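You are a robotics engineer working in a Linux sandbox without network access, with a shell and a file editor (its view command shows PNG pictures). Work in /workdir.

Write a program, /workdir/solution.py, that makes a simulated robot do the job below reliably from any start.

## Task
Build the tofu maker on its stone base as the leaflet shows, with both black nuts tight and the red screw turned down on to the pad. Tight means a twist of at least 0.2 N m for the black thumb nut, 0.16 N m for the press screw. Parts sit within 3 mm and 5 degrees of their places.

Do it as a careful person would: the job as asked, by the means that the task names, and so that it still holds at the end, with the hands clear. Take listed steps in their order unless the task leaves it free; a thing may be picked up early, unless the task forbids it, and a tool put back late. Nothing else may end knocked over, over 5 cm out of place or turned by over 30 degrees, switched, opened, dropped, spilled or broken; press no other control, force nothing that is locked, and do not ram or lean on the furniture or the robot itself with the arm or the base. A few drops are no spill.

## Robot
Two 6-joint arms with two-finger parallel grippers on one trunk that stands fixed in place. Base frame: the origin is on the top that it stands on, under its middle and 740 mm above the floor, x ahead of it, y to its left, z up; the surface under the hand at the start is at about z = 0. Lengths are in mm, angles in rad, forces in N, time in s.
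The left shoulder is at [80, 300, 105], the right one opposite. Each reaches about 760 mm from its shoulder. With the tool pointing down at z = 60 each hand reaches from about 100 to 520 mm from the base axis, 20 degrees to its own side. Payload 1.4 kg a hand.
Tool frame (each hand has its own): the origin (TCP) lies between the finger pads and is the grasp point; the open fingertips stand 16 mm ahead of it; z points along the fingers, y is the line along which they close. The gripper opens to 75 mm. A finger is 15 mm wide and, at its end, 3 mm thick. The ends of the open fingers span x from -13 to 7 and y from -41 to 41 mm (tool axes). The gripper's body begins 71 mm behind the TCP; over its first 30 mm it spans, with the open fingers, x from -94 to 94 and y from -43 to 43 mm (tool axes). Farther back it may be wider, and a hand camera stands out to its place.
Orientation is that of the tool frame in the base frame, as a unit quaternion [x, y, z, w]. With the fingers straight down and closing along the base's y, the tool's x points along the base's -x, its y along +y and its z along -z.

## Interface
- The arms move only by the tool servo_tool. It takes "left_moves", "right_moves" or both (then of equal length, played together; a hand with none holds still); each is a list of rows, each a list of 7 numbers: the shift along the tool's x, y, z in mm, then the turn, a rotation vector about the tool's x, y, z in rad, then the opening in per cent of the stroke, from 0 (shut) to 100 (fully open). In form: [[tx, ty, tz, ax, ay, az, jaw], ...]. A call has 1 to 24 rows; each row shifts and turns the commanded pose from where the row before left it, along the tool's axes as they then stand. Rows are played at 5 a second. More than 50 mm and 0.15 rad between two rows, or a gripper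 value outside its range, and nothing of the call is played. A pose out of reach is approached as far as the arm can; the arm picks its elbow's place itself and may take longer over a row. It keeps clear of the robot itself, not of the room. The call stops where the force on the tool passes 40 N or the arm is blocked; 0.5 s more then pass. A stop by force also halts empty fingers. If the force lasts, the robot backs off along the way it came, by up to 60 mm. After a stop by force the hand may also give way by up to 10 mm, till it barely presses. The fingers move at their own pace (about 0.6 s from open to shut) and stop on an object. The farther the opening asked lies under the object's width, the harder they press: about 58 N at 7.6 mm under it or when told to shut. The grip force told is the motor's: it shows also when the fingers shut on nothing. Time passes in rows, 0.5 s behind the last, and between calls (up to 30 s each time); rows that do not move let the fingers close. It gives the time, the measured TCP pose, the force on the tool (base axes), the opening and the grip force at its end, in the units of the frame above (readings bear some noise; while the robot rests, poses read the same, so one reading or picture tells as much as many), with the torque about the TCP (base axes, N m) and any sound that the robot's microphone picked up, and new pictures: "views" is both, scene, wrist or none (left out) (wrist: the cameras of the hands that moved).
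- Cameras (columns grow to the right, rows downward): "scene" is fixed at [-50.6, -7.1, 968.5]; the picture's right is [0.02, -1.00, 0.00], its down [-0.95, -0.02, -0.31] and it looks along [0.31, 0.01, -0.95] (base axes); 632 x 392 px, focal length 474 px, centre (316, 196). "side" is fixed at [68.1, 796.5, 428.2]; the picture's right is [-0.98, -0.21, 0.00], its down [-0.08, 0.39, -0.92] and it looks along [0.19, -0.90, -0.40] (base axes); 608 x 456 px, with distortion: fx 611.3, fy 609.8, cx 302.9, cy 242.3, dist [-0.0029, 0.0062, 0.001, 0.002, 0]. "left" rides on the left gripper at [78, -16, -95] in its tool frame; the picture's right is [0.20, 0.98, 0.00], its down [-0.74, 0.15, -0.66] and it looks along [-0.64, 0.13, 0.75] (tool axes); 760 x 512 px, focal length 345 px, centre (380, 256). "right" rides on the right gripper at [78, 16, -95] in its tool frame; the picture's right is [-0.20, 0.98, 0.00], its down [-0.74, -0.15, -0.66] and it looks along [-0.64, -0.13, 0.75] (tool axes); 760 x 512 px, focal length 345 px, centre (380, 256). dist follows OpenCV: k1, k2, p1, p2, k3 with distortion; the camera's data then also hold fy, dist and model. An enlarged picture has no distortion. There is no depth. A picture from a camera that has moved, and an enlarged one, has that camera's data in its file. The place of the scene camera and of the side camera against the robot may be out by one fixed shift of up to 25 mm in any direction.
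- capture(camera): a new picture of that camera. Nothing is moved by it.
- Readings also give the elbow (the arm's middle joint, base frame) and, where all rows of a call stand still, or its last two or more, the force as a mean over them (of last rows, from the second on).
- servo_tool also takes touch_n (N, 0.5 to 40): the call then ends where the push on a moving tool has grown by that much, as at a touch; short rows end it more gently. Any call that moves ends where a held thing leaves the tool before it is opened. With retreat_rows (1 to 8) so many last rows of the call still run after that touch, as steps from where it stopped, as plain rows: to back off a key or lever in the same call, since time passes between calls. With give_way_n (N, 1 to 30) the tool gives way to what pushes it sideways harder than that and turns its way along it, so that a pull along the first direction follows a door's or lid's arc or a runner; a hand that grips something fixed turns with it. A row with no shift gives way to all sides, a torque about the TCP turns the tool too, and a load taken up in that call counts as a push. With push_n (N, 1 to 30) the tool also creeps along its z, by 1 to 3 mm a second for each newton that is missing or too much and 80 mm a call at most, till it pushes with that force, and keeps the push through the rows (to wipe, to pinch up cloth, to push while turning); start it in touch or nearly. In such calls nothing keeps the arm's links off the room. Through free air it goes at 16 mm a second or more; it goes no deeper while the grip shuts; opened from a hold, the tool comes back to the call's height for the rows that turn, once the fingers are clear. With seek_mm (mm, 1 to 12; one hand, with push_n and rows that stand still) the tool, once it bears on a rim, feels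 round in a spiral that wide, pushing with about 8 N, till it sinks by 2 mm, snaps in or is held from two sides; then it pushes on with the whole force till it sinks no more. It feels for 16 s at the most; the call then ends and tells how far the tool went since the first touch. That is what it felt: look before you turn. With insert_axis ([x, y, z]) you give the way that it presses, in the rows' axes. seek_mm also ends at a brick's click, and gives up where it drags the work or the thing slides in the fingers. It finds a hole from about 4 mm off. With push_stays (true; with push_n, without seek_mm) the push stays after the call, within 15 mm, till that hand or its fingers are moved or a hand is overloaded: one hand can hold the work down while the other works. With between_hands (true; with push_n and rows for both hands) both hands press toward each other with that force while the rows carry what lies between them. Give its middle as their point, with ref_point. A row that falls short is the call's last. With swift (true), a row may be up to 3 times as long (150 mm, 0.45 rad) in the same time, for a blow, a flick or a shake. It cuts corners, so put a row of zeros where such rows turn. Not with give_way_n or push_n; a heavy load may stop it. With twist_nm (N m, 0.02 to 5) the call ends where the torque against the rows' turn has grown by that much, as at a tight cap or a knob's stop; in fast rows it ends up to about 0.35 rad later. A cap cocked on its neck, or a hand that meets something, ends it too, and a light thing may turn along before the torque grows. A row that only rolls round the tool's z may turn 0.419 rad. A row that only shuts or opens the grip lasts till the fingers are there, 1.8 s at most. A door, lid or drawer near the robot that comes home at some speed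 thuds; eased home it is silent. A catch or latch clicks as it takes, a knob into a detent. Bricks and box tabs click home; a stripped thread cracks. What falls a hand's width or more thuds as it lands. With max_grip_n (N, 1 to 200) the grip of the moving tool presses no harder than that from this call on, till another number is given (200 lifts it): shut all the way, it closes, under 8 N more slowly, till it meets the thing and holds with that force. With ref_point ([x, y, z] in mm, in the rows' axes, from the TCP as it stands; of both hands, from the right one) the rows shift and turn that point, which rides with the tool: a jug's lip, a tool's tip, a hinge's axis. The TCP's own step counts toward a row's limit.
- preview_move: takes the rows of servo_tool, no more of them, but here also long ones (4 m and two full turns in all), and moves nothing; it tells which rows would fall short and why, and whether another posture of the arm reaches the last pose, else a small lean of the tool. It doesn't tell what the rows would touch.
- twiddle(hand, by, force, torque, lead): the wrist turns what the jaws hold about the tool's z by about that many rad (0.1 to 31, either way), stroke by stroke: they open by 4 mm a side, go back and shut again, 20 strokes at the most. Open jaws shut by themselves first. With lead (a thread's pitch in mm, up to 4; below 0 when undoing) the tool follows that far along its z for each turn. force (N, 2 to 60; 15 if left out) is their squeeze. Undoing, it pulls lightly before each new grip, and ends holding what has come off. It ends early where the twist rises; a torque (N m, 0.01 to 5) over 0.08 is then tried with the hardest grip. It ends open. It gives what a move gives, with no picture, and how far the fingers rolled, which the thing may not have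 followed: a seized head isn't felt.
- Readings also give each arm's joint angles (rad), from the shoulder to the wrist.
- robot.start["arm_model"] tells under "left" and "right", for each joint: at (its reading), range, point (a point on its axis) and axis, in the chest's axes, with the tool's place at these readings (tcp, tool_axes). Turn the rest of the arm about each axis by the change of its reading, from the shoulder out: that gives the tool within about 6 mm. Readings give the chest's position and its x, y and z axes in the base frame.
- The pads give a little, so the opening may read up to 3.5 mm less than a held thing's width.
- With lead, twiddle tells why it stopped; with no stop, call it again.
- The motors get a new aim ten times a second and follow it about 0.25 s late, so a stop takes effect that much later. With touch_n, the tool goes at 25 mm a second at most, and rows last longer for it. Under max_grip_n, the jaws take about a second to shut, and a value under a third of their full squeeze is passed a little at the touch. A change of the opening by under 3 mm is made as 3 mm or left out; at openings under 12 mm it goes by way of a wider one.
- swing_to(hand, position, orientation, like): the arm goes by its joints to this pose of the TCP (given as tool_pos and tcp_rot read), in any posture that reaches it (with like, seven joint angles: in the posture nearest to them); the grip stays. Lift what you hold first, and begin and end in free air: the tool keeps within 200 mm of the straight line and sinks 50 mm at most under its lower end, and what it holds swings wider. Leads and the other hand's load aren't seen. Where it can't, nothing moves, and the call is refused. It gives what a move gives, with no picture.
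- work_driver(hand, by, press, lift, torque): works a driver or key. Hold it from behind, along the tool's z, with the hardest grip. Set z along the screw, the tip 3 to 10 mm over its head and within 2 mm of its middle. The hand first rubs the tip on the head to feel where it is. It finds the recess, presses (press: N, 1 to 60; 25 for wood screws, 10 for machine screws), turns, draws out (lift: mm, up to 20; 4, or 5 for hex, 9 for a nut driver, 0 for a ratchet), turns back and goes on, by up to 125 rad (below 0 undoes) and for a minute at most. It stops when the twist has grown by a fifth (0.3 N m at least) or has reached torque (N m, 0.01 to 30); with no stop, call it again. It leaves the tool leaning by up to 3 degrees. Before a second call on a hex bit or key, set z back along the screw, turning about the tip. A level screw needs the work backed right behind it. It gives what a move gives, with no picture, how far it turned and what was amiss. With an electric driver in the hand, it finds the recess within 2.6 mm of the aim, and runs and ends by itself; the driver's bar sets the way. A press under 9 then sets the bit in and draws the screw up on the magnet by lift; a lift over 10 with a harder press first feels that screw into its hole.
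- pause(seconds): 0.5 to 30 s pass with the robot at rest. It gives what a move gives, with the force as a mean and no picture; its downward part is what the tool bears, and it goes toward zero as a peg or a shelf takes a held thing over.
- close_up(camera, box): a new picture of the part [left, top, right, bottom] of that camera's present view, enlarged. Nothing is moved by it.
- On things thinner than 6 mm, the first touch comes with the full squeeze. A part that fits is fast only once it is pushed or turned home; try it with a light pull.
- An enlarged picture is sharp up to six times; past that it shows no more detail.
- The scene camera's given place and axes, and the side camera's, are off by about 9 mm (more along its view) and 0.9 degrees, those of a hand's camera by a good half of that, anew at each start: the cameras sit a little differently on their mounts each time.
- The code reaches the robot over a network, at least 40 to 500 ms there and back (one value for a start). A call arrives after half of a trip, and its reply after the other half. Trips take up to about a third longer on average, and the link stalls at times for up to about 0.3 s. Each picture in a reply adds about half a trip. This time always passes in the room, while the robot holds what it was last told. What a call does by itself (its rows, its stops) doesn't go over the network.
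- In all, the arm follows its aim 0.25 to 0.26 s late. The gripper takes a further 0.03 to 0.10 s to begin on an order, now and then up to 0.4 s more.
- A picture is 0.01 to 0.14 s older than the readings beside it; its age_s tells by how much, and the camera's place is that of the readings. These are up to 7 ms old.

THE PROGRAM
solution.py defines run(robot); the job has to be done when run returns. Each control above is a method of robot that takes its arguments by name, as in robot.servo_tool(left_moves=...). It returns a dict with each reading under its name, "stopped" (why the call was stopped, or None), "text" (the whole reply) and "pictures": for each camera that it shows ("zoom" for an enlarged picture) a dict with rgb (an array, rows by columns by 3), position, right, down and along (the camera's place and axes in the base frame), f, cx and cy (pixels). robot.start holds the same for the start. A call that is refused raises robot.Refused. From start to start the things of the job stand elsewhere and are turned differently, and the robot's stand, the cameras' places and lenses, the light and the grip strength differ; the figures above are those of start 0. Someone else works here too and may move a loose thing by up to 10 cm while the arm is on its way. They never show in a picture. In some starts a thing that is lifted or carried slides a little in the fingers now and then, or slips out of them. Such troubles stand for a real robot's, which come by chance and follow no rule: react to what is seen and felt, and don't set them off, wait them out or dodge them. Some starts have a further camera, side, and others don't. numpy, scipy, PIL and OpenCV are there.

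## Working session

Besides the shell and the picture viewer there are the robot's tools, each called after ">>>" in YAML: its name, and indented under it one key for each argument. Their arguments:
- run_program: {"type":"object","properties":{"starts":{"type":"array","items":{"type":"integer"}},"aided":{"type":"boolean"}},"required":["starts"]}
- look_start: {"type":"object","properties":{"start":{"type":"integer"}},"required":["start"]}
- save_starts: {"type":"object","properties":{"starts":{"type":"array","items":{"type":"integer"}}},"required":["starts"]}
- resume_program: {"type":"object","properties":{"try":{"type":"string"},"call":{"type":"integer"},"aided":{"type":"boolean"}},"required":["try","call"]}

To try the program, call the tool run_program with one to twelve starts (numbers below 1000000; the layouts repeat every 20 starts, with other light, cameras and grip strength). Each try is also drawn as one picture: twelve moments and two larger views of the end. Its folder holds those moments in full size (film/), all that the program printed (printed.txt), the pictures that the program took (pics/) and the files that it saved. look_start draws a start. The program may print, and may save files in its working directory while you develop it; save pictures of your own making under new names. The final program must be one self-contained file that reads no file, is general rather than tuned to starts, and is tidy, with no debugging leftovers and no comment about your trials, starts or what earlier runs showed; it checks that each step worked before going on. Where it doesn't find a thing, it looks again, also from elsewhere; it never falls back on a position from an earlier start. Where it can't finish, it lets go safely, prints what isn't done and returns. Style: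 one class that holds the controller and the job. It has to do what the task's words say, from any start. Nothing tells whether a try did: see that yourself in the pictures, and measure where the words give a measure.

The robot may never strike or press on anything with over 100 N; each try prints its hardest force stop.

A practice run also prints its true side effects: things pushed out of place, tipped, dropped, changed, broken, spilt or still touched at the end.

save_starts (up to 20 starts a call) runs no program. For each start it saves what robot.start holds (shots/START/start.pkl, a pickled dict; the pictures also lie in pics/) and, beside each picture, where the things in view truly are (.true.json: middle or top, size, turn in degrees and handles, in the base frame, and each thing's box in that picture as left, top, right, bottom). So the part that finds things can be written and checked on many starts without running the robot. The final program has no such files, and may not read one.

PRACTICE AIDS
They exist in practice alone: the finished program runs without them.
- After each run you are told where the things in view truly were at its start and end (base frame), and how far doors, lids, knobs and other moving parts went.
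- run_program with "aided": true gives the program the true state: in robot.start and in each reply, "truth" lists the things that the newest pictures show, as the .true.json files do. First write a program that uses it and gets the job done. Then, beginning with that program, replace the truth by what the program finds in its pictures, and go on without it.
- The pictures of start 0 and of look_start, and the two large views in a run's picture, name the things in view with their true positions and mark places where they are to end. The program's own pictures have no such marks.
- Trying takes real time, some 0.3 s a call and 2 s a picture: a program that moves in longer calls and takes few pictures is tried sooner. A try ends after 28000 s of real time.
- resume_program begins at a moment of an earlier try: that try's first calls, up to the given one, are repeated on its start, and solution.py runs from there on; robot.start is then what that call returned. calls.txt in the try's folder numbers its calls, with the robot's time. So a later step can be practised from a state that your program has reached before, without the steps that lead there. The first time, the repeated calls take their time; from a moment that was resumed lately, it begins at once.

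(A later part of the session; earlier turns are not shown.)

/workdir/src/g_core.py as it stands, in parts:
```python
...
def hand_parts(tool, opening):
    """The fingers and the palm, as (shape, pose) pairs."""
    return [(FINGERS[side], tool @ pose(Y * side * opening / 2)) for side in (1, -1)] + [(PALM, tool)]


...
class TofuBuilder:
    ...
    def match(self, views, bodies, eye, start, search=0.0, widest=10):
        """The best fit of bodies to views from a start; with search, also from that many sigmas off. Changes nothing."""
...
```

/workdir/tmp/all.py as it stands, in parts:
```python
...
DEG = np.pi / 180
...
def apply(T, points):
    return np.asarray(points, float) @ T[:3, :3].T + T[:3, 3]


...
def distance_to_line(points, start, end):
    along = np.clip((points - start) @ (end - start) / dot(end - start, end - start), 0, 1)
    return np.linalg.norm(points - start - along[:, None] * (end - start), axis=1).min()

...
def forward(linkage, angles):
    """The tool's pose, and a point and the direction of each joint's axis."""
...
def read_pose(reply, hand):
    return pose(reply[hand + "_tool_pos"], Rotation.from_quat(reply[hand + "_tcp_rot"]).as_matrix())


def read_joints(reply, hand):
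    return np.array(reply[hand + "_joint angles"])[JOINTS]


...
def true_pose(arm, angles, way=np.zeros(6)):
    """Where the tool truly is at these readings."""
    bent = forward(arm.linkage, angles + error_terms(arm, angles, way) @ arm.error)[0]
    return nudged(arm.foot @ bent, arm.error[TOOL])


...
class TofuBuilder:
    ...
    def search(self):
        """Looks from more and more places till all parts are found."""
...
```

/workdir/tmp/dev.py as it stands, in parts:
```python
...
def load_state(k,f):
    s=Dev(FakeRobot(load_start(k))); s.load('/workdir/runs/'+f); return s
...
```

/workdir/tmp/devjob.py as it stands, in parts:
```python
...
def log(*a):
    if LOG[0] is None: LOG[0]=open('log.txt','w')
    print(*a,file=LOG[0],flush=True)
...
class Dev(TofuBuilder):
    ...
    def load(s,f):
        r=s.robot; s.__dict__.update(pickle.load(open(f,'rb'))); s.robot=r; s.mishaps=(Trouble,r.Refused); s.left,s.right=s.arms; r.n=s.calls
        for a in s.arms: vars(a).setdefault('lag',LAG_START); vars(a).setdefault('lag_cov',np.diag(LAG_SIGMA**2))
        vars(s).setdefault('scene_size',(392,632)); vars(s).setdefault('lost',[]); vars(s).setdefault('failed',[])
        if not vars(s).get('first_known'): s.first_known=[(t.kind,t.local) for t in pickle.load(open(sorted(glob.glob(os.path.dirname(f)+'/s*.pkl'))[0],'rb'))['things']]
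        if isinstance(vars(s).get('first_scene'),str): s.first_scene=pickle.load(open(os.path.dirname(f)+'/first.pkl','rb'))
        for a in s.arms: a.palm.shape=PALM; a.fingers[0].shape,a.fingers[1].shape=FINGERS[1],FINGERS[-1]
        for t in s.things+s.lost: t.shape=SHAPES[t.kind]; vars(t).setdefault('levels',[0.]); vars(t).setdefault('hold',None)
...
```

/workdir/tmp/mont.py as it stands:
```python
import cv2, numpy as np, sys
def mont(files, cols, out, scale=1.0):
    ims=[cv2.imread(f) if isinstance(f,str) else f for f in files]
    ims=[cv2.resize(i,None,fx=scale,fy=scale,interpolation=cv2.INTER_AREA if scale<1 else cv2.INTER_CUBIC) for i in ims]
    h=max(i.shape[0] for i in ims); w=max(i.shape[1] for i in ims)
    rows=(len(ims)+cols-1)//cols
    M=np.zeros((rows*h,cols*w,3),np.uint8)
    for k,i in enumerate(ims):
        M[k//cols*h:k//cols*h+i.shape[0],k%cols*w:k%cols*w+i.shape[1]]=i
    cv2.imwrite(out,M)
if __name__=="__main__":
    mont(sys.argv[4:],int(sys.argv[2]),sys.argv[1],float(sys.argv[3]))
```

```bash
cd /workdir && cat > tmp/lg.sh <<'EOF'
#!/bin/bash
# lg.sh run from to [pattern to drop]
python3 - "$@" <<'PY'
import sys,re
run,a,b=sys.argv[1],int(sys.argv[2]),int(sys.argv[3]); drop=sys.argv[4] if len(sys.argv)>4 else 'hunt|guess|seen|stir|level'
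n=0
for l in open(f'/workdir/runs/{run}/log.txt'):
    m=re.match(r'\s*#(\d+)',l)
    if m: n=int(m[1])
    if a<=n<=b and not re.search(drop,l): print(re.sub(r'\s+',' ',l.replace('array','')).strip()[:210])
PY
EOF
chmod +x tmp/lg.sh; tmp/lg.sh 042_start8 100 174 'hunt|guess|seen|stir|level|left at' | tail -48
```

```text
MOVE long wall right 17.5 35.0 [76.2 12.9 53.4] (([189.9, -55. , 0. ]), ([0., 0., 1.]))
PICK right long wall [214.2 -55.5 6.4]
#155 right at [ 222.2 -159.5 143.5] miss [ 0.1 0.8 -0.5 0.2 -0. -0.1] F [-1.6 -0.6 -3.6]
#156 right at [ 222. -162. 142.7] miss [-0.4 0.5 0.4 0. 0.1 0.3] F [-1.7 -0.6 -2.7]
#157 TEXT ["right hand out of reach, approached as far as the arm can: row 3 (row 3: the arm would meet the robot's body; short by 12.0 mm and 0.017 rad)"]
TROUBLE 157 the right arm was stopped: out of reach
INSTALL long wall call 157 t 439.9 cpu 114
turn plan 0 [33.2, 32.8, 33.9, 37.3, 31.9, 35.6]
MOVE long wall right 17.5 35.0 [76.2 12.9 53.4] (([240.3, -95.1, 0. ]), ([0., 0., 1.]))
PICK right long wall [214.2 -55.5 6.4]
#158 right at [ 217.2 -155.8 119.2] miss [ 2. -3.3 1.9 -0.4 -0.1 -0.8] F [-1.6 -1.2 -3.1]
#159 right at [ 220.2 -159.9 118.8] miss [ 1.3 -1.7 2.4 0.5 0.2 -0.2] F [-3. 1.3 -3.6]
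#160 TEXT ["right hand out of reach, approached as far as the arm can: row 2 (row 2: the arm would meet the robot's body; short by 13.0 mm and 0.0 rad)"]
TROUBLE 160 the right arm was stopped: out of reach
INSTALL long wall call 160 t 446.1 cpu 117
turn plan 0 [39.3, 42.7, 44.0, 44.1, 48.8, 51.8]
MOVE long wall right 17.5 35.0 [76.2 12.3 54.3] (([ 267.6, -105.3, 0. ]), ([0., 0., 1.]))
PICK right long wall [214.2 -55.5 6.4]
#161 right at [ 219.2 -161.8 142.2] miss [ 1.4 0.7 2.3 0.1 -0.2 -0.1] F [-3.8 0.5 -3.4]
#162 right at [ 218.4 -163.1 147.6] miss [ 1.3 -0.5 -3.1 -0.4 0.4 0.1] F [-0.9 2.5 1.9]
#163 TEXT ["right hand out of reach, approached as far as the arm can: row 2 (row 2: the arm would meet the robot's body; short by 6.0 mm and 0.0 rad)"]
TROUBLE 163 the right arm was stopped: out of reach
INSTALL long wall call 163 t 453.8 cpu 122
turn plan 0 [45.1, 51.3, 45.6, 49.9, 49.1, 48.0]
MOVE long wall right 17.5 35.0 [76.2 12.3 54.3] (([ 250.3, -125.9, 0. ]), ([0., 0., 1.]))
PICK right long wall [214.2 -55.5 6.4]
#164 right at [ 219.5 -164.1 139.7] miss [ 0.2 -0.1 -0.1 0. -0.1 -0.1] F [-1.6 2.2 -2.5]
#165 right at [ 220. -163.6 138.3] miss [-0.3 -0. 1.3 0.2 -0.3 0. ] F [-2.5 0.7 -2.4]
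#166 TEXT ["right hand out of reach, approached as far as the arm can: row 2 (row 2: the arm would meet the robot's body; short by 7.0 mm and 0.0 rad)"]
TROUBLE 166 the right arm was stopped: out of reach
INSTALL long wall call 166 t 460.1 cpu 125
turn plan 0 [50.2, 54.3, 50.8, 49.5, 51.4, 49.9]
MOVE long wall right 17.5 35.0 [76.2 12.9 53.4] (([185.9, -96.3, 0. ]), ([0., 0., 1.]))
PICK right long wall [214.2 -55.5 6.4]
#167 right at [ 220.8 -162.7 137. ] miss [-0.8 -0.5 1.4 -0.1 0.1 0. ] F [-1.4 -0.8 -4. ]
#168 right at [ 222.1 -160.7 136.7] miss [-0.5 -0.8 1.7 0. -0. 0.3] F [ 0.7 -1.3 -1.5]
#169 TEXT ["right hand out of reach, approached as far as the arm can: row 3 (row 3: the arm would meet the robot's body; short by 13.0 mm and 0.017 rad)"]
TROUBLE 169 the right arm was stopped: out of reach
INSTALL long wall call 169 t 466.5 cpu 129
turn plan 0 [56.7, 55.3, 56.3, 60.3, 55.0, 69.3]
MOVE long wall right 17.5 35.0 [76.2 12.9 53.4] (([210.8, -92.4, 0. ]), ([0., 0., 1.]))
PICK right long wall [214.2 -55.5 6.4]
#170 right at [ 224.1 -161.9 139.5] miss [-1.5 1.5 2.6 0.2 -0.3 0.3] F [-1.7 -1. -4.4]
#171 right at [ 222.5 -161.2 144.1] miss [-1. -0.3 -2. -0.4 0.5 0.2] F [ 1.5 -1.2 -1.5]
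#172 TEXT ["right hand out of reach, approached as far as the arm can: row 3 (row 3: the arm would meet the robot's body; short by 10.0 mm and 0.0 rad)"]
#173 right at [ 223.1 -162.5 223.3] miss [-1.7 1.7 1.7 0.2 -0.1 0.2] F [-1.3 -0.1 -3.6]
#174 right at [ 290.8 -371.6 224.8] miss [-0.8 1.6 0.2 0.1 -0. 0.4] F [-1. 1.9 -2.6]
END 174 478.4 132.265050074
```

```bash
cd /workdir && tmp/lg.sh 042_start216 150 484 'hunt|guess|seen|stir|level| at \[|held|sunk' | tail -50
```

```text
INSPECT short wall 0.82 213 [ 2.2 1.8 -0.6 7.5 -13. 0.1] [0.82]
INSTALL short wall call 387 t 746.0 cpu 129
turn plan 1 [24.2, 24.3, 24.4, 23.3, 23.0, 23.8]
MOVE short wall right 61.0 35.0 [ 0. 15.8 14.2] (([204. , -59.3, 6. ]), ([ 0.8, -0.7, 0. ]))
PICK right short wall [220.3 36.2 6.1]
INSPECT short wall 0.85 127 [-0.2 -0.5 -0.1 0. 0.1 -0.2] [0.85]
INSPECT short wall 0.83 254 [-0.3 -0.5 0. 0.3 0. -0.1] [0.83]
turn plan 1 [21.6, 23.3, 22.5, 24.4, 22.1, 21.5]
MOVE short wall left 60.0 35.0 [ 1.4 12.9 30. ] (([ 254.4, -105.9, 6. ]), ([0.2, 1. , 0. ]))
PICK left short wall [202. -60.6 6.7]
INSPECT short wall 0.87 118 [ 1.1 0.6 -0.2 0.1 -0.3 -0.1] [0.87]
INSPECT short wall 0.83 223 [ 1.2 0.6 -0.4 0.1 -0.1 -0.1] [0.83]
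turn plan 0 [24.7, 25.3]
MOVE short wall left 16.5 35.0 [51.8 11.5 23.1] (([321.9, -70.7, 0. ]), ([0., 0., 1.]))
PICK left short wall [ 255.1 -105.4 6.4]
TROUBLE 442 the fingers do not get down round the short wall
INSPECT short wall 0.84 126 [ 3.9 -10.2 0.4 0.1 0.1 1.3] [0.84]
INSPECT short wall 0.84 237 [ 4. -10.3 0.1 0. -0. 1.4] [0.84]
INSTALL short wall call 445 t 889.2 cpu 157
turn plan 0 [31.0, 30.8]
MOVE short wall left 16.5 35.0 [51.8 11.5 23.1] (([ 332. , -132.7, 0. ]), ([0., 0., 1.]))
PICK left short wall [ 259.1 -115.6 6.1]
TROUBLE 454 the fingers do not get down round the short wall
INSPECT short wall 0.84 129 [ 1. -12.3 0.4 0. 0. -0.1] [0.84]
INSPECT short wall 0.82 241 [ 1. -12.3 0.3 0. -0. -0. ] [0.82]
INSTALL short wall call 457 t 914.6 cpu 162
turn plan 1 [21.5, 22.4, 24.3, 21.5, 21.4, 22.3]
MOVE short wall right 60.0 35.0 [ 3.9 15.5 30. ] (([221.1, -91.6, 6. ]), ([-0.8, 0.5, 0. ]))
PICK right short wall [ 259.6 -128.3 5.5]
INSPECT short wall 0.85 122 [ 0.1 -0.3 0. -0. 0. -0. ] [0.85]
INSPECT short wall 0.84 240 [ 0. -0.2 0.1 0.1 0. -0. ] [0.84]
turn plan 0 [29.8]
MOVE short wall right 16.5 35.0 [ 51.8 -11.5 23.1] (([ 202.6, -125.2, 0. ]), ([0., 0., 1.]))
PICK right short wall [221.5 -90.8 6.3]
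TROUBLE 484 the right arm finds no clear way
INSTALL short wall call 484 t 991.2 cpu 183
turn plan 0 [35.5]
MOVE short wall right 16.5 35.0 [ 51.8 -11.5 23.1] (([347.5, -75.4, 0. ]), ([0., 0., 1.]))
PICK right short wall [221.5 -90.8 6.3]
TROUBLE 484 the right arm finds no clear way
INSTALL short wall call 484 t 991.2 cpu 186
turn plan 0 [41.0]
MOVE short wall right 16.5 35.0 [ 51.8 -11.5 23.1] (([202.4, -70.5, 0. ]), ([0., 0., 1.]))
PICK right short wall [221.5 -90.8 6.3]
TROUBLE 484 the right arm finds no clear way
INSTALL short wall call 484 t 991.2 cpu 190
turn plan 0 [47.8]
MOVE short wall right 16.5 35.0 [ 51.8 -11.5 23.1] (([335. , -88.7, 0. ]), ([0., 0., 1.]))
PICK right short wall [221.5 -90.8 6.3]
END 484 991.2 193.557464902
```

```bash
cd /workdir && tmp/lg.sh 042_start216 150 387 'hunt|guess|seen|stir|level| at \[' | tail -42 | cut -c1-150
```

```text
#300 held short wall 0.84 op 15.4 grip 58.8 [ 0. -0. -0. 0. -0. 0.] (3 -1 0 tilt1)
sunk [-4.5 -0.6 9.4 -0.3 0.8 -0.2] [-3. -1.5 5.9]
#305 held short wall 0.83 op 15.4 grip 58.9 [ 0. -0. -0. 0. 0. 0.] (2 -1 -0 tilt2)
#306 held short wall 0.84 op 15.4 grip 59.3 [ 0. 0. -0. -0. 0. -0.] (1 -1 1 tilt1)
#307 held short wall 0.88 op 15.4 grip 59.1 [ 0. 0. 0. -0. 0. 0.] (1 -1 1)
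#308 held short wall 0.87 op 15.4 grip 59.0 [-0. 0. 0. -0. -0. -0.] (1 -0 -0)
#312 held short wall 0.86 op 15.4 grip 59.1 [ 0. 0. -0.1 0. -0. -0. ] (1 -1 0)
sunk [ 0.6 0.2 11.9 0.4 -0. -0.2] [0.4 2.1 5.2]
#317 held short wall 0.84 op 15.4 grip 59.1 [ 0. -0. 0. 0. 0. 0.] (1 -1 -0 tilt2)
#318 held short wall 0.87 op 15.4 grip 58.8 [ 0. -0. 0. -0. 0. 0.] (2 -0 2 tilt1)
#319 held short wall 0.82 op 15.4 grip 59.4 [ 0. 0. -0. 0. -0. -0.] (2 -0 1 tilt1)
#322 held short wall 0.83 op 15.4 grip 58.6 [-0. 0. 0. -0. -0. 0.] (2 -1 0 tilt1)
sunk [ 1.1 -1.7 14.2 -1. -0.8 -0.1] [-0.2 1.1 3.6]
#326 held short wall 0.83 op 15.4 grip 59.0 [-0. -0. -0. 0. -0. -0.] (3 -0 1 tilt1)
sunk [-4.6 0. 9.7 -0.2 0.9 -0.1] [-3.8 -0.3 5.2]
#331 held short wall 0.83 op 15.4 grip 59.1 [-0. -0. 0. 0. 0. 0.] (1 -1 -0 tilt2)
#332 held short wall 0.86 op 15.4 grip 59.0 [ 0. 0. 0. -0. 0. 0.] (2 -1 1 tilt1)
#333 held short wall 0.88 op 15.4 grip 59.0 [ 0. 0. 0. -0. -0. -0.] (2 -1 0 tilt1)
#334 held short wall 0.84 op 15.4 grip 59.3 [ 0. 0. -0. -0. 0. -0.] (1 -1 1 tilt1)
#338 held short wall 0.85 op 15.4 grip 59.0 [-0. -0. -0.1 0. -0.1 -0. ] (1 -2 -0 tilt1)
sunk [ 1.4 -1.8 11.9 1.3 0.2 0. ] [ 0.2 -1.7 5.9]
#343 held short wall 0.83 op 15.4 grip 58.6 [ 0. -0. 0. 0. 0. 0.] (2 -0 0 tilt2)
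#344 held short wall 0.88 op 15.4 grip 58.7 [ 0. -0. 0. -0. -0. 0.] (1 -1 1)
#345 held short wall 0.86 op 15.4 grip 58.8 [-0. 0. 0. -0. -0. 0.] (2 -1 2 tilt2)
#348 held short wall 0.89 op 15.4 grip 59.6 [-0. 0. 0. -0. -0. 0.] (2 -0 -0 tilt3)
sunk [ 0.1 -1.1 16. -1.9 -1.3 -0.2] [0.4 0.5 5.1]
#352 held short wall 0.84 op 15.4 grip 59.3 [-0. -0. -0.1 0. -0. -0. ] (4 1 1 tilt1)
sunk [-6.7 2.1 11. -0.5 0.5 -0.4] [-3.1 -2.7 5.9]
#357 held short wall 0.84 op 15.4 grip 59.1 [ 0. -0. 0. 0. 0. 0.] (1 -2 1 tilt2)
#358 held short wall 0.84 op 15.4 grip 59.2 [ 0. 0. 0. -0. 0. -0.] (2 -1 1)
TROUBLE 358 the short wall does not go in
#362 held short wall 0.82 op 15.4 grip 59.4 [-0. 0. -0. 0. 0. 0.] (2 -1 1 tilt74)
#363 held short wall 0.84 op 15.4 grip 58.5 [ 0. -0. 0. -0.1 0. -0. ] (2 -0 1 tilt74)
#364 held short wall 0.83 op 15.4 grip 59.2 [ 0. 0. 0. -0.1 -0. -0.1] (1 -0 0 tilt74)
#379 held short wall 0.87 op 15.4 grip 58.5 [-0.1 -0. -0.1 -0. -0. -0. ] (2 -1 -0 tilt74)
sunk [ 0.7 0.7 0. 0.1 -0.2 -0.2] [-1.6 1.1 3.5]
INSPECT short wall 0.79 103 [ 2.4 2. -1.3 6.6 -11.3 0. ] [0.79]
INSPECT short wall 0.82 213 [ 2.2 1.8 -0.6 7.5 -13. 0.1] [0.82]
INSTALL short wall call 387 t 746.0 cpu 129
turn plan 1 [24.2, 24.3, 24.4, 23.3, 23.0, 23.8]
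MOVE short wall right 61.0 35.0 [ 0. 15.8 14.2] (([204. , -59.3, 6. ]), ([ 0.8, -0.7, 0. ]))
PICK right short wall [220.3 36.2 6.1]
```

```bash
cd /workdir && tmp/lg.sh 042_start12 190 1246 'hunt|guess|seen|stir|level| at \[|held|sunk|INSPECT|LEAD|turn plan' | cut -c1-150; echo; tmp/lg.sh 042_start14 150 1484 'hunt|guess|seen|stir|level| at \[|held|sunk|INSPECT|LEAD|turn plan' | cut -c1-150
```

```text
DROP short wall [341.7 211.2 85.7]
TROUBLE 196 .
FOLLOW short wall [344.8 174.9 16.9] [0.1 1. 0.3]
FOUND short wall [341.9 211.1 92.2] z axis [0.0, 0.01, -1.0] 0.53 (3 0 0)
INSTALL short wall call 207 t 471.6 cpu 96
MOVE short wall left 12.0 35.0 [-6.9 0. -1. ] (([231.5, -21.1, 60. ]), ([-0., -0., -1.]))
PICK left short wall [341.9 211.1 92.2]
MOVE short wall right 61.0 35.0 [ 0. -13.6 10.5] (([200.7, -52.1, 6. ]), ([-0.5, 0.9, 0. ]))
PICK right short wall [231.5 -22. 60.4]
TROUBLE 235 the fingers do not close on the short wall
FOLLOW short wall [226.1 -31.1 7.3] [0.8 0.6 0. ]
FOUND short wall [226.3 -30.5 5.8] z axis [0.83, 0.56, -0.0] 0.63 (1 0 -0 tilt90)
INSTALL short wall call 253 t 608.2 cpu 127
MOVE short wall right 60.0 35.0 [ 1.7 -15.9 30. ] (([225.4, 22.9, 6. ]), ([-0.8, -0.6, 0. ]))
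PICK right short wall [226.3 -30.5 5.8]
MOVE short wall right 16.5 35.0 [51.8 11.5 23.1] (([259.5, -94.8, 0. ]), ([0., 0., 1.]))
PICK right short wall [225.4 23.4 6.4]
TROUBLE 396 the short wall does not go in
INSTALL short wall call 424 t 965.6 cpu 264
MOVE short wall right 16.5 35.0 [51.8 13.7 25.2] (([ 406.2, -148.7, 0. ]), ([0., 0., 1.]))
PICK right short wall [228.2 25.4 6.4]
TROUBLE 798 the short wall does not go in
INSTALL short wall call 827 t 1631.0 cpu 578
MOVE short wall right 16.5 35.0 [51.8 11.5 23.1] (([213.5, 47.4, 0. ]), ([0., 0., 1.]))
PICK right short wall [229.1 25.6 6.7]
TROUBLE 989 the short wall does not go in
INSTALL short wall call 1017 t 1951.5 cpu 603
TROUBLE 1017 no hand can get at the short wall
INSTALL short wall call 1019 t 1989.4 cpu 916
MOVE short wall right 16.5 35.0 [51.8 11.5 23.1] (([219.9, 57.1, 0. ]), ([0., 0., 1.]))
PICK right short wall [231.8 30.8 6.3]
END 1246 2367.2 940.016768387

SET long wall [-0.1 0.2 0.1 0.1 -0. 0. ]
INSTALL short wall call 160 t 384.4 cpu 82
MOVE short wall right 12 0.0 [ 0. 0. 58.] (([190., -20., 0.]), ([0., 0., 1.]))
PICK right short wall [ 226. -183.3 10.2]
MOVE short wall left 12 0.0 [-10. 0. 58.] None
PICK left short wall [189.8 -20. 0.1]
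#192 TEXT ['heard: thud']
DROP short wall [328.7 137.4 207.6]
TROUBLE 192 .
FOLLOW short wall [279.9 81.2 30.4] [-1. -0.3 0. ]
FOUND short wall [275.6 84.2 41.1] z axis [-0.95, -0.3, 0.07] 0.85 (1 1 0 tilt86)
INSTALL short wall call 204 t 487.3 cpu 100
MOVE short wall right 61.0 35.0 [ 0. -11.5 23.1] (([252.2, -68.1, 0. ]), ([0., 0., 1.]))
PICK right short wall [275.6 84.2 41.1]
TROUBLE 325 the short wall does not go in
FOLLOW long wall [386. 137.6 31.6] [0.5 0. 0.9]
FOUND long wall [385. 138.6 35.2] z axis [0.49, 0.01, 0.87] 0.83 (2 1 0 tilt30)
INSTALL long wall call 370 t 804.6 cpu 139
MOVE long wall left 17.5 35.0 [76.2 6. 57.7] (([300.5, -87.5, 0. ]), ([0., 0., 1.]))
PICK left long wall [385. 138.6 35.2]
MOVE long wall left 12 0.0 [-20. 0. 53.] None
PICK left long wall [299.6 -86.2 -0. ]
SET long wall [-0.4 -0.1 -0.1 -0. 0. 0.3]
INSTALL short wall call 427 t 927.7 cpu 157
MOVE short wall right 61.0 35.0 [ 0. 11.5 23.1] (([ 344.3, -125.5, 0. ]), ([0., 0., 1.]))
PICK right short wall [273.3 82.4 44. ]
TROUBLE 700 the short wall does not go in
INSTALL short wall call 726 t 1427.2 cpu 194
MOVE short wall right 61.0 35.0 [ 0. -11.5 23.1] (([ 379.5, -117. , 0. ]), ([0., 0., 1.]))
PICK right short wall [273.5 82.8 43.3]
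TROUBLE 865 the short wall does not go in
INSTALL short wall call 893 t 1731.2 cpu 224
MOVE short wall right 61.0 35.0 [ 0. 11.5 23.1] (([254. , -68.8, 0. ]), ([0., 0., 1.]))
PICK right short wall [272.9 81.6 44.3]
TROUBLE 1090 the short wall does not go in
INSTALL short wall call 1114 t 2110.9 cpu 258
MOVE short wall right 61.0 35.0 [ 0. 11.5 23.1] (([287.4, -78.8, 0. ]), ([0., 0., 1.]))
PICK right short wall [271. 81.6 44. ]
TROUBLE 1433 the short wall does not go in
TROUBLE 1462 the short wall is not where it was set down
FOLLOW short wall [310.2 81.6 22.1] [-1. -0.1 0.1]
FOLLOW short wall [270.3 82.6 10. ] [0. 0. 1.]
FOLLOW short wall [340. 140. 10.] [0. 0. 1.]
FOUND short wall [271.4 81.5 4.2] z axis [-0.65, -0.13, 0.75] 0.89 (2 1 0 tilt42)
INSTALL short wall call 1478 t 2765.9 cpu 333
TROUBLE 1478 no hand can get at the short wall
INSTALL short wall call 1480 t 2783.8 cpu 340
TROUBLE 1480 no hand can get at the short wall
INSTALL short wall call 1482 t 2800.0 cpu 348
END 1484 2812.9 353.227628401
```

```bash
cd /workdir && cat > tmp/t10.py <<'EOF'
from dev import *
import pickle
run=sys.argv[1]; rec=[]; f=open(f'/workdir/runs/{run}/rec.pkl','rb')
while True:
    try: rec.append(pickle.load(f))
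    except EOFError: break
s=load_state(0,sorted(glob.glob(f'/workdir/runs/{run}/s*.pkl'))[-1][14:])
for spec in sys.argv[2:]:
    n,h=spec.split(':'); r=rec[int(n)][2]; arm=s.left if h=='l' else s.right
    q=read_joints(r,arm.hand); T=true_pose(arm,q); R=read_pose(r,arm.hand)
    parts=hand_parts(T,r[arm.hand+'_opening'])+[(arm.lens.shape,T)]
    j=apply(arm.foot,forward(arm.linkage,q)[1]); foot=j[0]*(1,1,0)
    sk=[apply(p,sh.skin) for sh,p in parts]
    print(n,'tcp',T[:3,3],'z',T[:3,2].round(2).tolist(),'x',T[:3,0].round(2).tolist(),'q',(q/DEG).round().tolist())
    print('   low',[round(float(k[:,2].min())) for k in sk],'foot',[round(float(distance_to_line(k,foot,foot+Z*j[1,2]))) for k in sk],'upper',[round(float(distance_to_line(k,*j[1:3]))) for k in sk],'mast',[round(float(np.hypot(*k.T[:2]).min())) for k in sk],'j4,j5,j6',j[3:].round().tolist())
EOF
cd tmp; python3 t10.py 042_start216 312:l 312:r 338:r 348:r; python3 t10.py 042_start14 690:r 860:r 1080:r;  python3 t10.py 042_start12 390:r 790:r; python3 t10.py 042_start8 156:r 157:r 160:r 163:r; cd ..; tmp/lg.sh 042_start216 200 260 'hunt|guess|seen|stir|level|held' | head -30 | cut -c1-150
```

```text
312 tcp [271.8 -38.   31.6] z [0.65, 0.32, -0.69] x [0.63, 0.28, 0.72] q [81.0, 42.0, 86.0, 65.0, 132.0, -67.0]
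   low [10, 11, 12, 105] foot [397, 350, 348, 367] upper [299, 261, 237, 222] mast [195, 157, 130, 184] j4,j5,j6 [[138.0, -123.0, 193.0], [143.0, -144.0, 112.0], [160.0, -97.0, 96.0]]
312 tcp [ 288.2 -371.3  230.1] z [0.39, -0.07, -0.92] x [-0.9, 0.16, -0.4] q [-18.0, -14.0, 93.0, 78.0, 88.0, -8.0]
   low [213, 213, 292, 275] foot [258, 263, 274, 206] upper [216, 222, 219, 122] mast [403, 458, 410, 355] j4,j5,j6 [[232.0, -358.0, 470.0], [295.0, -378.0, 418.0], [275.0, -370.0, 370.0]]
338 tcp [ 287.6 -370.9  230.5] z [0.39, -0.06, -0.92] x [-0.9, 0.16, -0.4] q [-18.0, -14.0, 93.0, 78.0, 87.0, -8.0]
   low [213, 213, 293, 275] foot [258, 262, 274, 206] upper [215, 222, 219, 122] mast [402, 457, 409, 354] j4,j5,j6 [[232.0, -357.0, 470.0], [294.0, -378.0, 419.0], [274.0, -369.0, 371.0]]
348 tcp [ 287.6 -370.9  230.5] z [0.39, -0.06, -0.92] x [-0.9, 0.16, -0.4] q [-18.0, -14.0, 93.0, 78.0, 87.0, -8.0]
   low [213, 213, 293, 275] foot [258, 262, 274, 206] upper [215, 222, 219, 122] mast [402, 457, 409, 354] j4,j5,j6 [[232.0, -357.0, 470.0], [294.0, -378.0, 419.0], [274.0, -369.0, 371.0]]
690 tcp [ 335.8 -118.3   31.7] z [0.66, -0.31, -0.69] x [0.62, -0.3, 0.73] q [61.0, 15.0, 131.0, 30.0, 136.0, -94.0]
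   low [11, 11, 12, 105] foot [220, 313, 237, 276] upper [217, 304, 208, 241] mast [238, 248, 160, 239] j4,j5,j6 [[198.0, -55.0, 189.0], [221.0, -16.0, 119.0], [225.0, -61.0, 91.0]]
860 tcp [ 378.7 -126.7   29.7] z [-0.01, 0.72, -0.69] x [-0.01, 0.69, 0.72] q [4.0, 21.0, 123.0, 31.0, 44.0, 96.0]
   low [9, 9, 11, 104] foot [348, 255, 272, 311] upper [332, 249, 231, 268] mast [423, 358, 378, 406] j4,j5,j6 [[374.0, -276.0, 189.0], [420.0, -273.0, 119.0], [382.0, -250.0, 91.0]]
1080 tcp [263.3 -73.8  30.6] z [-0.57, 0.44, -0.69] x [-0.53, 0.45, 0.72] q [23.0, 34.0, 105.0, 68.0, 51.0, 53.0]
   low [9, 12, 11, 105] foot [327, 242, 262, 310] upper [278, 195, 210, 215] mast [272, 246, 305, 278] j4,j5,j6 [[411.0, -153.0, 183.0], [415.0, -152.0, 99.0], [362.0, -150.0, 91.0]]
390 tcp [283.8 -47.3  31.1] z [0.56, -0.45, -0.7] x [0.51, -0.47, 0.72] q [70.0, 35.0, 101.0, 65.0, 129.0, -63.0]
   low [10, 12, 11, 105] foot [300, 349, 298, 312] upper [246, 286, 237, 210] mast [169, 204, 132, 191] j4,j5,j6 [[178.0, 67.0, 189.0], [182.0, 76.0, 106.0], [187.0, 24.0, 95.0]]
790 tcp [ 363.9 -179.    30.9] z [-0.28, 0.66, -0.7] x [-0.22, 0.66, 0.72] q [-4.0, 39.0, 95.0, 74.0, 47.0, 57.0]
   low [10, 12, 12, 106] foot [345, 303, 301, 349] upper [278, 237, 230, 230] mast [399, 386, 416, 413] j4,j5,j6 [[448.0, -322.0, 187.0], [449.0, -322.0, 103.0], [404.0, -295.0, 98.0]]
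156 tcp [ 221.9 -162.5  142.5] z [0.4, 0.44, -0.81] x [-0.54, -0.6, -0.59] q [34.0, -35.0, 130.0, 53.0, 80.0, -12.0]
   low [125, 126, 195, 160] foot [186, 194, 191, 97] upper [169, 176, 175, 80] mast [227, 287, 230, 260] j4,j5,j6 [[142.0, -234.0, 362.0], [203.0, -193.0, 321.0], [188.0, -196.0, 271.0]]
157 tcp [ 219.  -159.3   96. ] z [0.39, 0.45, -0.8] x [-0.53, -0.6, -0.59] q [35.0, -36.0, 141.0, 43.0, 80.0, -12.0]
   low [79, 79, 149, 113] foot [170, 178, 170, 76] upper [151, 158, 152, 57] mast [223, 283, 227, 258] j4,j5,j6 [[141.0, -232.0, 316.0], [201.0, -191.0, 275.0], [186.0, -194.0, 224.0]]
160 tcp [ 220.  -161.    94.2] z [0.4, 0.44, -0.81] x [-0.53, -0.61, -0.59] q [35.0, -36.0, 141.0, 42.0, 81.0, -12.0]
   low [77, 77, 147, 112] foot [170, 177, 169, 76] upper [151, 158, 151, 56] mast [225, 285, 228, 259] j4,j5,j6 [[141.0, -232.0, 314.0], [201.0, -191.0, 273.0], [186.0, -195.0, 222.0]]
163 tcp [ 219.4 -164.1  114.6] z [0.44, 0.48, -0.76] x [-0.5, -0.56, -0.65] q [33.0, -41.0, 140.0, 44.0, 79.0, -13.0]
   low [98, 98, 164, 122] foot [168, 176, 168, 74] upper [150, 157, 151, 55] mast [226, 286, 229, 261] j4,j5,j6 [[127.0, -246.0, 325.0], [191.0, -205.0, 290.0], [179.0, -205.0, 239.0]]
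#200 right at [ 292.4 -369. 227.5] miss [-2.3 -0.7 -2.5 0.4 0.2 -0.1] F [1.8 0.1 1.2]
#201 left at [208.1 5.6 226.1] miss [-0.1 0.6 0.5 -0.1 0. -0.1] F [-1.7 4.4 -3.4]
#202 left at [208.2 5.3 115.4] miss [-0.3 0.8 0.4 0.1 -0.1 -0.1] F [ 1.3 -2.8 0.8]
INSPECT short wall 0.84 110 [ 0.3 -0.2 -0.4 -0.3 -0.1 -0.1] [0.84]
MOVE short wall left 12 0.0 [-10. 0. 58.] None
PICK left short wall [211.2 -0.4 0. ]
#203 left at [212.8 10. 108.5] miss [-0.7 0.4 -1.1 0.3 -0.1 -0.2] F [ 1.2 -3.2 2.2]
#204 left at [212.2 10.3 83.3] miss [-0.8 -0.4 -0.2 -0.1 -0.2 -0. ] F [1.2 0.3 1.2]
#205 left at [211.7 8.6 58.2] miss [-0.5 1.5 -0.2 -0.1 -0.2 0. ] F [ 1. -0.6 0.7]
#207 left at [211.4 8.9 91.5] miss [-0.5 -0.6 0.9 -0.3 -0.1 0.1] F [-0.2 -0.3 -1.7]
#209 TEXT ['heard: thud']
DROP short wall [209.1 1.2 184.1]
TROUBLE 209 .
#210 left at [290.6 369.1 227.8] miss [-0.5 0.7 -2.8 -0.1 0.5 0. ] F [ 2.9 -0.8 3.5]
FOLLOW short wall [217. 33.9 6.6] [-0.8 -0.5 0.3]
#215 left at [188.8 27. 229.5] miss [ 0.4 -1.2 -1.6 0. -0. -0.1] F [-0.5 3. -4.5]
#216 left at [188.4 25.4 107.9] miss [1. 0.3 1.3 0. 0.1 0.1] F [ 2.8 -2.3 1.5]
LEAD 1 [216.9 34.1 6.2] [-0.8 -0.5 0.3] 0.82 102 0.80
#217 left at [208.5 35.2 103.3] miss [ 2.4 -2.7 2.9 -0.7 -0.2 -0. ] F [-2.7 2. -0.7]
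LEAD 2 [217. 34.1 6. ] [-0.8 -0.5 0.3] 0.81 223 0.83
#218 left at [208. 37.4 225.9] miss [ 1.1 -1.7 -0.9 0.2 -0. 0.1] F [ 2.3 -3.5 1.5]
#219 left at [289.1 371.7 225.9] miss [ 0.9 -1.7 -0.9 -0.4 0.4 0.2] F [0.8 0.5 0.9]
#220 right at [165.8 -9.6 105.2] miss [ 1.3 1.2 1.5 0.1 -0.1 0.2] F [ 0.5 -0.3 1.8]
LEAD 3 [217. 34.1 6.1] [-0.8 -0.5 0.3] 0.80 319 0.73
FOUND short wall [217. 34.1 6.1] z axis [-0.83, -0.49, 0.27] 0.80 (2 -1 0 tilt74)
INSTALL short wall call 220 t 478.7 cpu 106
turn plan 0 [22.9, 24.2]
MOVE short wall left 16.5 35.0 [51.8 11.5 23.1] (([304. , -80.6, 0. ]), ([0., 0., 1.]))
PICK left short wall [217. 34.1 6.1]
#221 right at [ 289.3 -370.4 227. ] miss [ 0.8 0.4 -2. 0. 0.5 -0.1] F [-0.1 2.1 -4.1]
```

View /workdir/runs/042_start14/film.png

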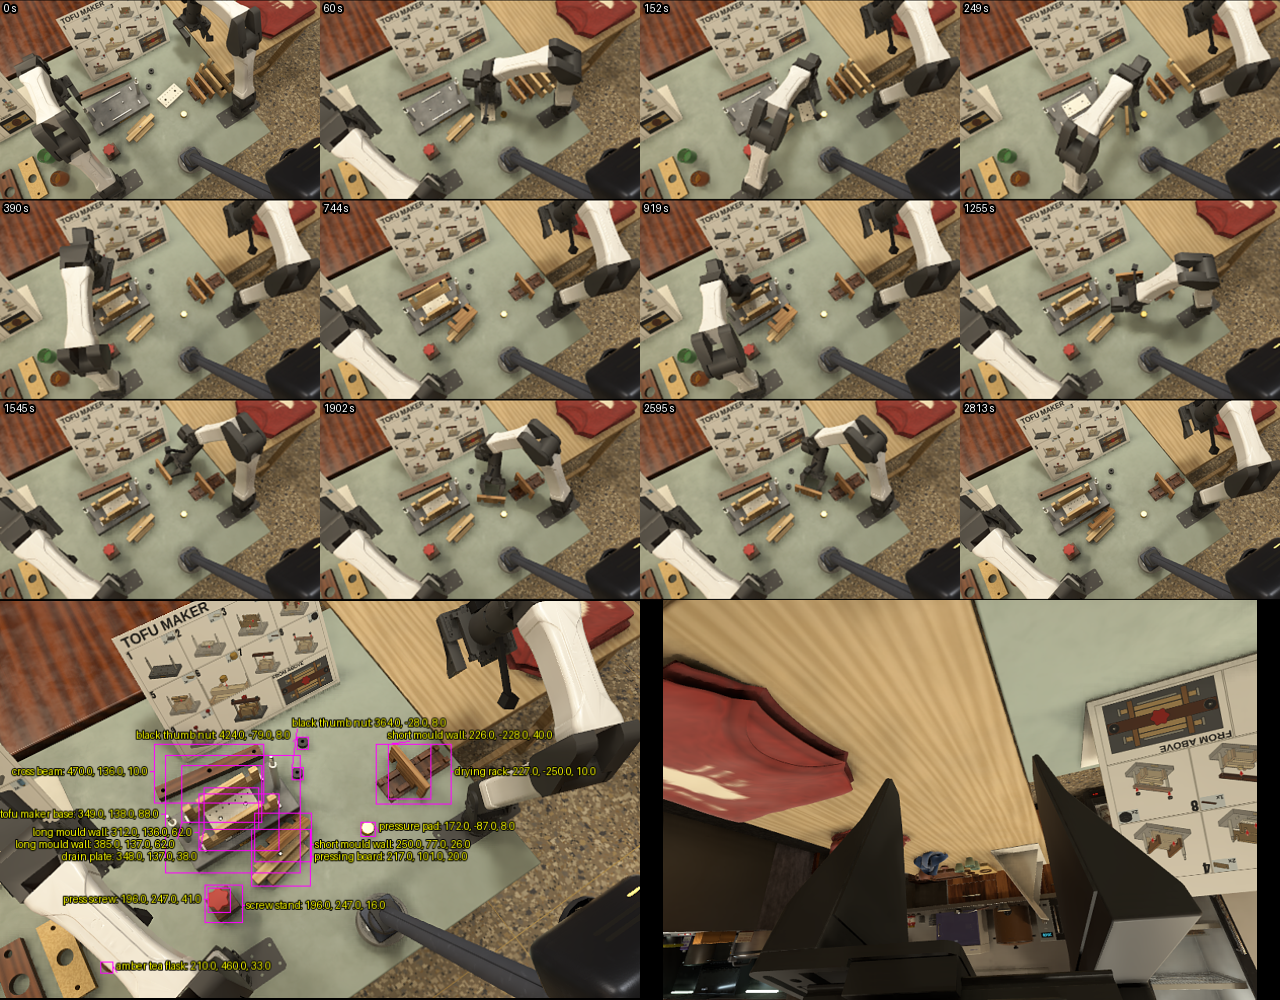

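```bash
cd /workdir && tmp/lg.sh 042_start202 195 420 'hunt|guess|seen|stir|level| at \[|held|turn plan' | cut -c1-130 | head -50; echo; tmp/lg.sh 042_start17 300 400 'guess|seen|stir|level| at \[|held|turn plan|hunt' | cut -c1-130 | tail -22
```

```text
LEAD 1 [352.1 218.2 60.8] [ 0. -0.9 0.4] 0.42 26 0.27
LEAD 2 [352.9 208.7 47.7] [-0.1 -0.8 0.6] 0.34 35 0.17
FOLLOW short wall [342.5 195. 10. ] [0. 0. 1.]
LEAD 1 [371.5 159.5 48.7] [0.3 0.9 0.3] 0.47 22 0.22
LEAD 2 [352.7 192.7 59.1] [0.1 0. 1. ] 0.81 119 0.22
LEAD 3 [352.6 192.7 59.2] [ 0.1 -0. 1. ] 0.76 188 0.26
FOUND short wall [352.6 192.7 59.2] z axis [0.05, -0.0, 1.0] 0.76 (1 -0 0 tilt3)
INSTALL short wall call 206 t 516.7 cpu 96
MOVE short wall left 12 0.0 [-10. 0. 58.] None
PICK left short wall [352.6 192.7 59.2]
sunk [ 5. -2. 55.2 -0.4 -1.3 0. ] [-0.3 1.4 2.1]
sunk [ 4.6 -1.5 20.5 -0.3 -1. -0.1] [ 1.1 -0.8 5.5]
TROUBLE 239 the short wall does not go in
sunk [-0.4 0.1 -1.1 -0.4 0.6 -0. ] [-0.2 -0.8 1.9]
INSPECT short wall 0.78 43 [-0.9 0.4 -1.6 0. 3.3 0.6] [0.78]
INSPECT short wall 0.84 140 [-0.8 -0.2 -1.7 -0.5 3.4 0.5] [0.84]
INSPECT long wall 0.42 41 [-1.1 1.2 -0.2 -1.1 -8.6 10.9] [0.16, 0.41, 0.36, 0.42]
INSPECT long wall 0.33 66 [17.5 -4.3 -4.5 3.7 0.9 11. ] [0.15, 0.23, 0.25, 0.33]
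INSPECT long wall 0.10 27 [ 1.1 10.1 7.7 0.7 8.9 -10.8] [0.14, 0.1, 0.11]
FOLLOW long wall [388.8 123.9 28.1] [ 1. 0.1 -0.1]
LEAD 1 [385.8 123.5 33.2] [ 1. 0.1 -0.1] 0.66 60 0.60
LEAD 2 [443.3 127.9 27.6] [-0.9 -0.1 0.3] 0.69 187 0.46
LEAD 3 [387.2 122.9 48.2] [ 0.9 0.1 -0.3] 0.89 285 0.34
FOUND long wall [387.2 122.9 48.2] z axis [0.94, 0.08, -0.34] 0.89 (1 0 1 tilt111)
INSTALL long wall call 286 t 681.5 cpu 119
MOVE long wall right 17.5 35.0 [ 76.2 -12.3 40.7] (([ 197.2, -133.1, 6. ]), ([-0.6, 0.8, 0. ]))
PICK right long wall [387.2 122.9 48.2]
sunk [-10.1 -7.7 12.2 -2.3 2.8 -1.1] [-2.7 -2.3 2.5]
sunk [-2.8 1.4 7.1 0.6 1.2 -0.1] [ 2.4 -1.5 7.3]
sunk [-2.5 -0.8 7.6 -0.1 0.9 0.8] [0.6 0.3 7.5]
sunk [-5.4 -4.1 8.7 -0.5 1. 1.1] [-0.4 -1.7 9.2]
TROUBLE 415 the long wall slipped out of the right hand
INSPECT pad 0.81 38 [-1.4 0.1 -1. -0.1 -0.2 0. ] [0.81]

LEAD 1 [370.7 56.2 53. ] [ 0.8 -0.6 0.1] 0.39 14 0.01
FOLLOW plate [190. 140. 10.] [0. 0. 1.]
LEAD 1 [155.7 65.9 10.8] [-0. -0.1 1. ] 0.04 7 0.44
LEAD 2 [154.7 67.6 36.3] [-0.1 -0.5 0.9] 0.07 18 0.23
LEAD 3 [136.6 68.1 37.6] [-0.3 -0.4 0.9] 0.06 25 0.17
FOLLOW plate [300. 320. 10.] [0. 0. 1.]
LEAD 1 [165.1 83.6 10.4] [-0.1 -0.2 1. ] 0.00 0 0.30
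LEAD 2 [175.6 102.5 20.8] [-0.6 0.2 0.8] 0.14 22 0.22
LEAD 3 [175.6 103.6 21.4] [-0.4 0.2 0.9] 0.07 22 0.14
FOLLOW plate [400. -60. 10.] [0. 0. 1.]
LEAD 1 [ 260.8 -242.8 16.7] [-0. -0.1 -1. ] 0.37 21 0.38
LEAD 2 [ 276.1 -210.3 32.7] [ 0.9 -0.2 0.5] 0.39 70 -0.02
FOLLOW plate [200. -40. 10.] [0. 0. 1.]
LEAD 1 [ 240.1 -287.4 2.1] [ 0.1 -0.1 1. ] 0.14 8 0.31
LEAD 2 [ 261.6 -213. 28.3] [ 0.4 -0.2 0.9] 0.16 22 0.20
FOLLOW plate [ 190. -180. 10.] [0. 0. 1.]
LEAD 1 [ 252.9 -267.2 11.2] [ 0.4 -0.1 0.9] 0.24 33 0.30
LEAD 2 [ 280.8 -212.7 38.2] [-0.7 0.2 -0.7] 0.42 67 -0.09
FOLLOW plate [ 300. -250. 10.] [0. 0. 1.]
LEAD 1 [ 262.3 -193.8 64. ] [ 0.6 -0.5 -0.6] 0.09 9 0.16
TROUBLE 399 the plate is not found
FOLLOW plate [ 246.4 -251.5 50.4] [ 0.4 -0.3 -0.9]
```

```bash
cd /workdir && ls runs/028* | head -20; ls tmp/*.py | tr '\n' ' '; grep -l preview_move tmp/*.py
```

```text
calls.txt
film
film.png
log.txt
pics
prev.pkl
printed.txt
solution.py
tmp/all.py tmp/base0.py tmp/col.py tmp/det.py tmp/det2.py tmp/dev.py tmp/devjob.py tmp/dims0.py tmp/dims1.py tmp/disc.py tmp/drop1.py tmp/drop2.py tmp/drop3.py tmp/e1.py tmp/e2.py tmp/e3.py tmp/e40.py tmp/e41.py tmp/e42.py tmp/e43.py tmp/e44.py tmp/e45.py tmp/ed.py tmp/err0.py tmp/err1.py tmp/fing0.py tmp/fing1.py tmp/fr0.py tmp/full.py tmp/hunt.py tmp/k1.py tmp/kin.py tmp/knob.py tmp/lag.py tmp/lag2.py tmp/lag3.py tmp/lag4.py tmp/lst.py tmp/mont.py tmp/p1.py tmp/p2.py tmp/pk.py tmp/plans.py tmp/prev1.py tmp/prev2.py tmp/r2.py tmp/r3.py tmp/rec.py tmp/res.py tmp/rng.py tmp/stat.py tmp/sw.py tmp/t1.py tmp/t10.py tmp/t2.py tmp/t3.py tmp/t4.py tmp/t5.py tmp/t6.py tmp/t7.py tmp/t8.py tmp/t9.py tmp/vp.py tmp/x.py tmp/p2.py
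```

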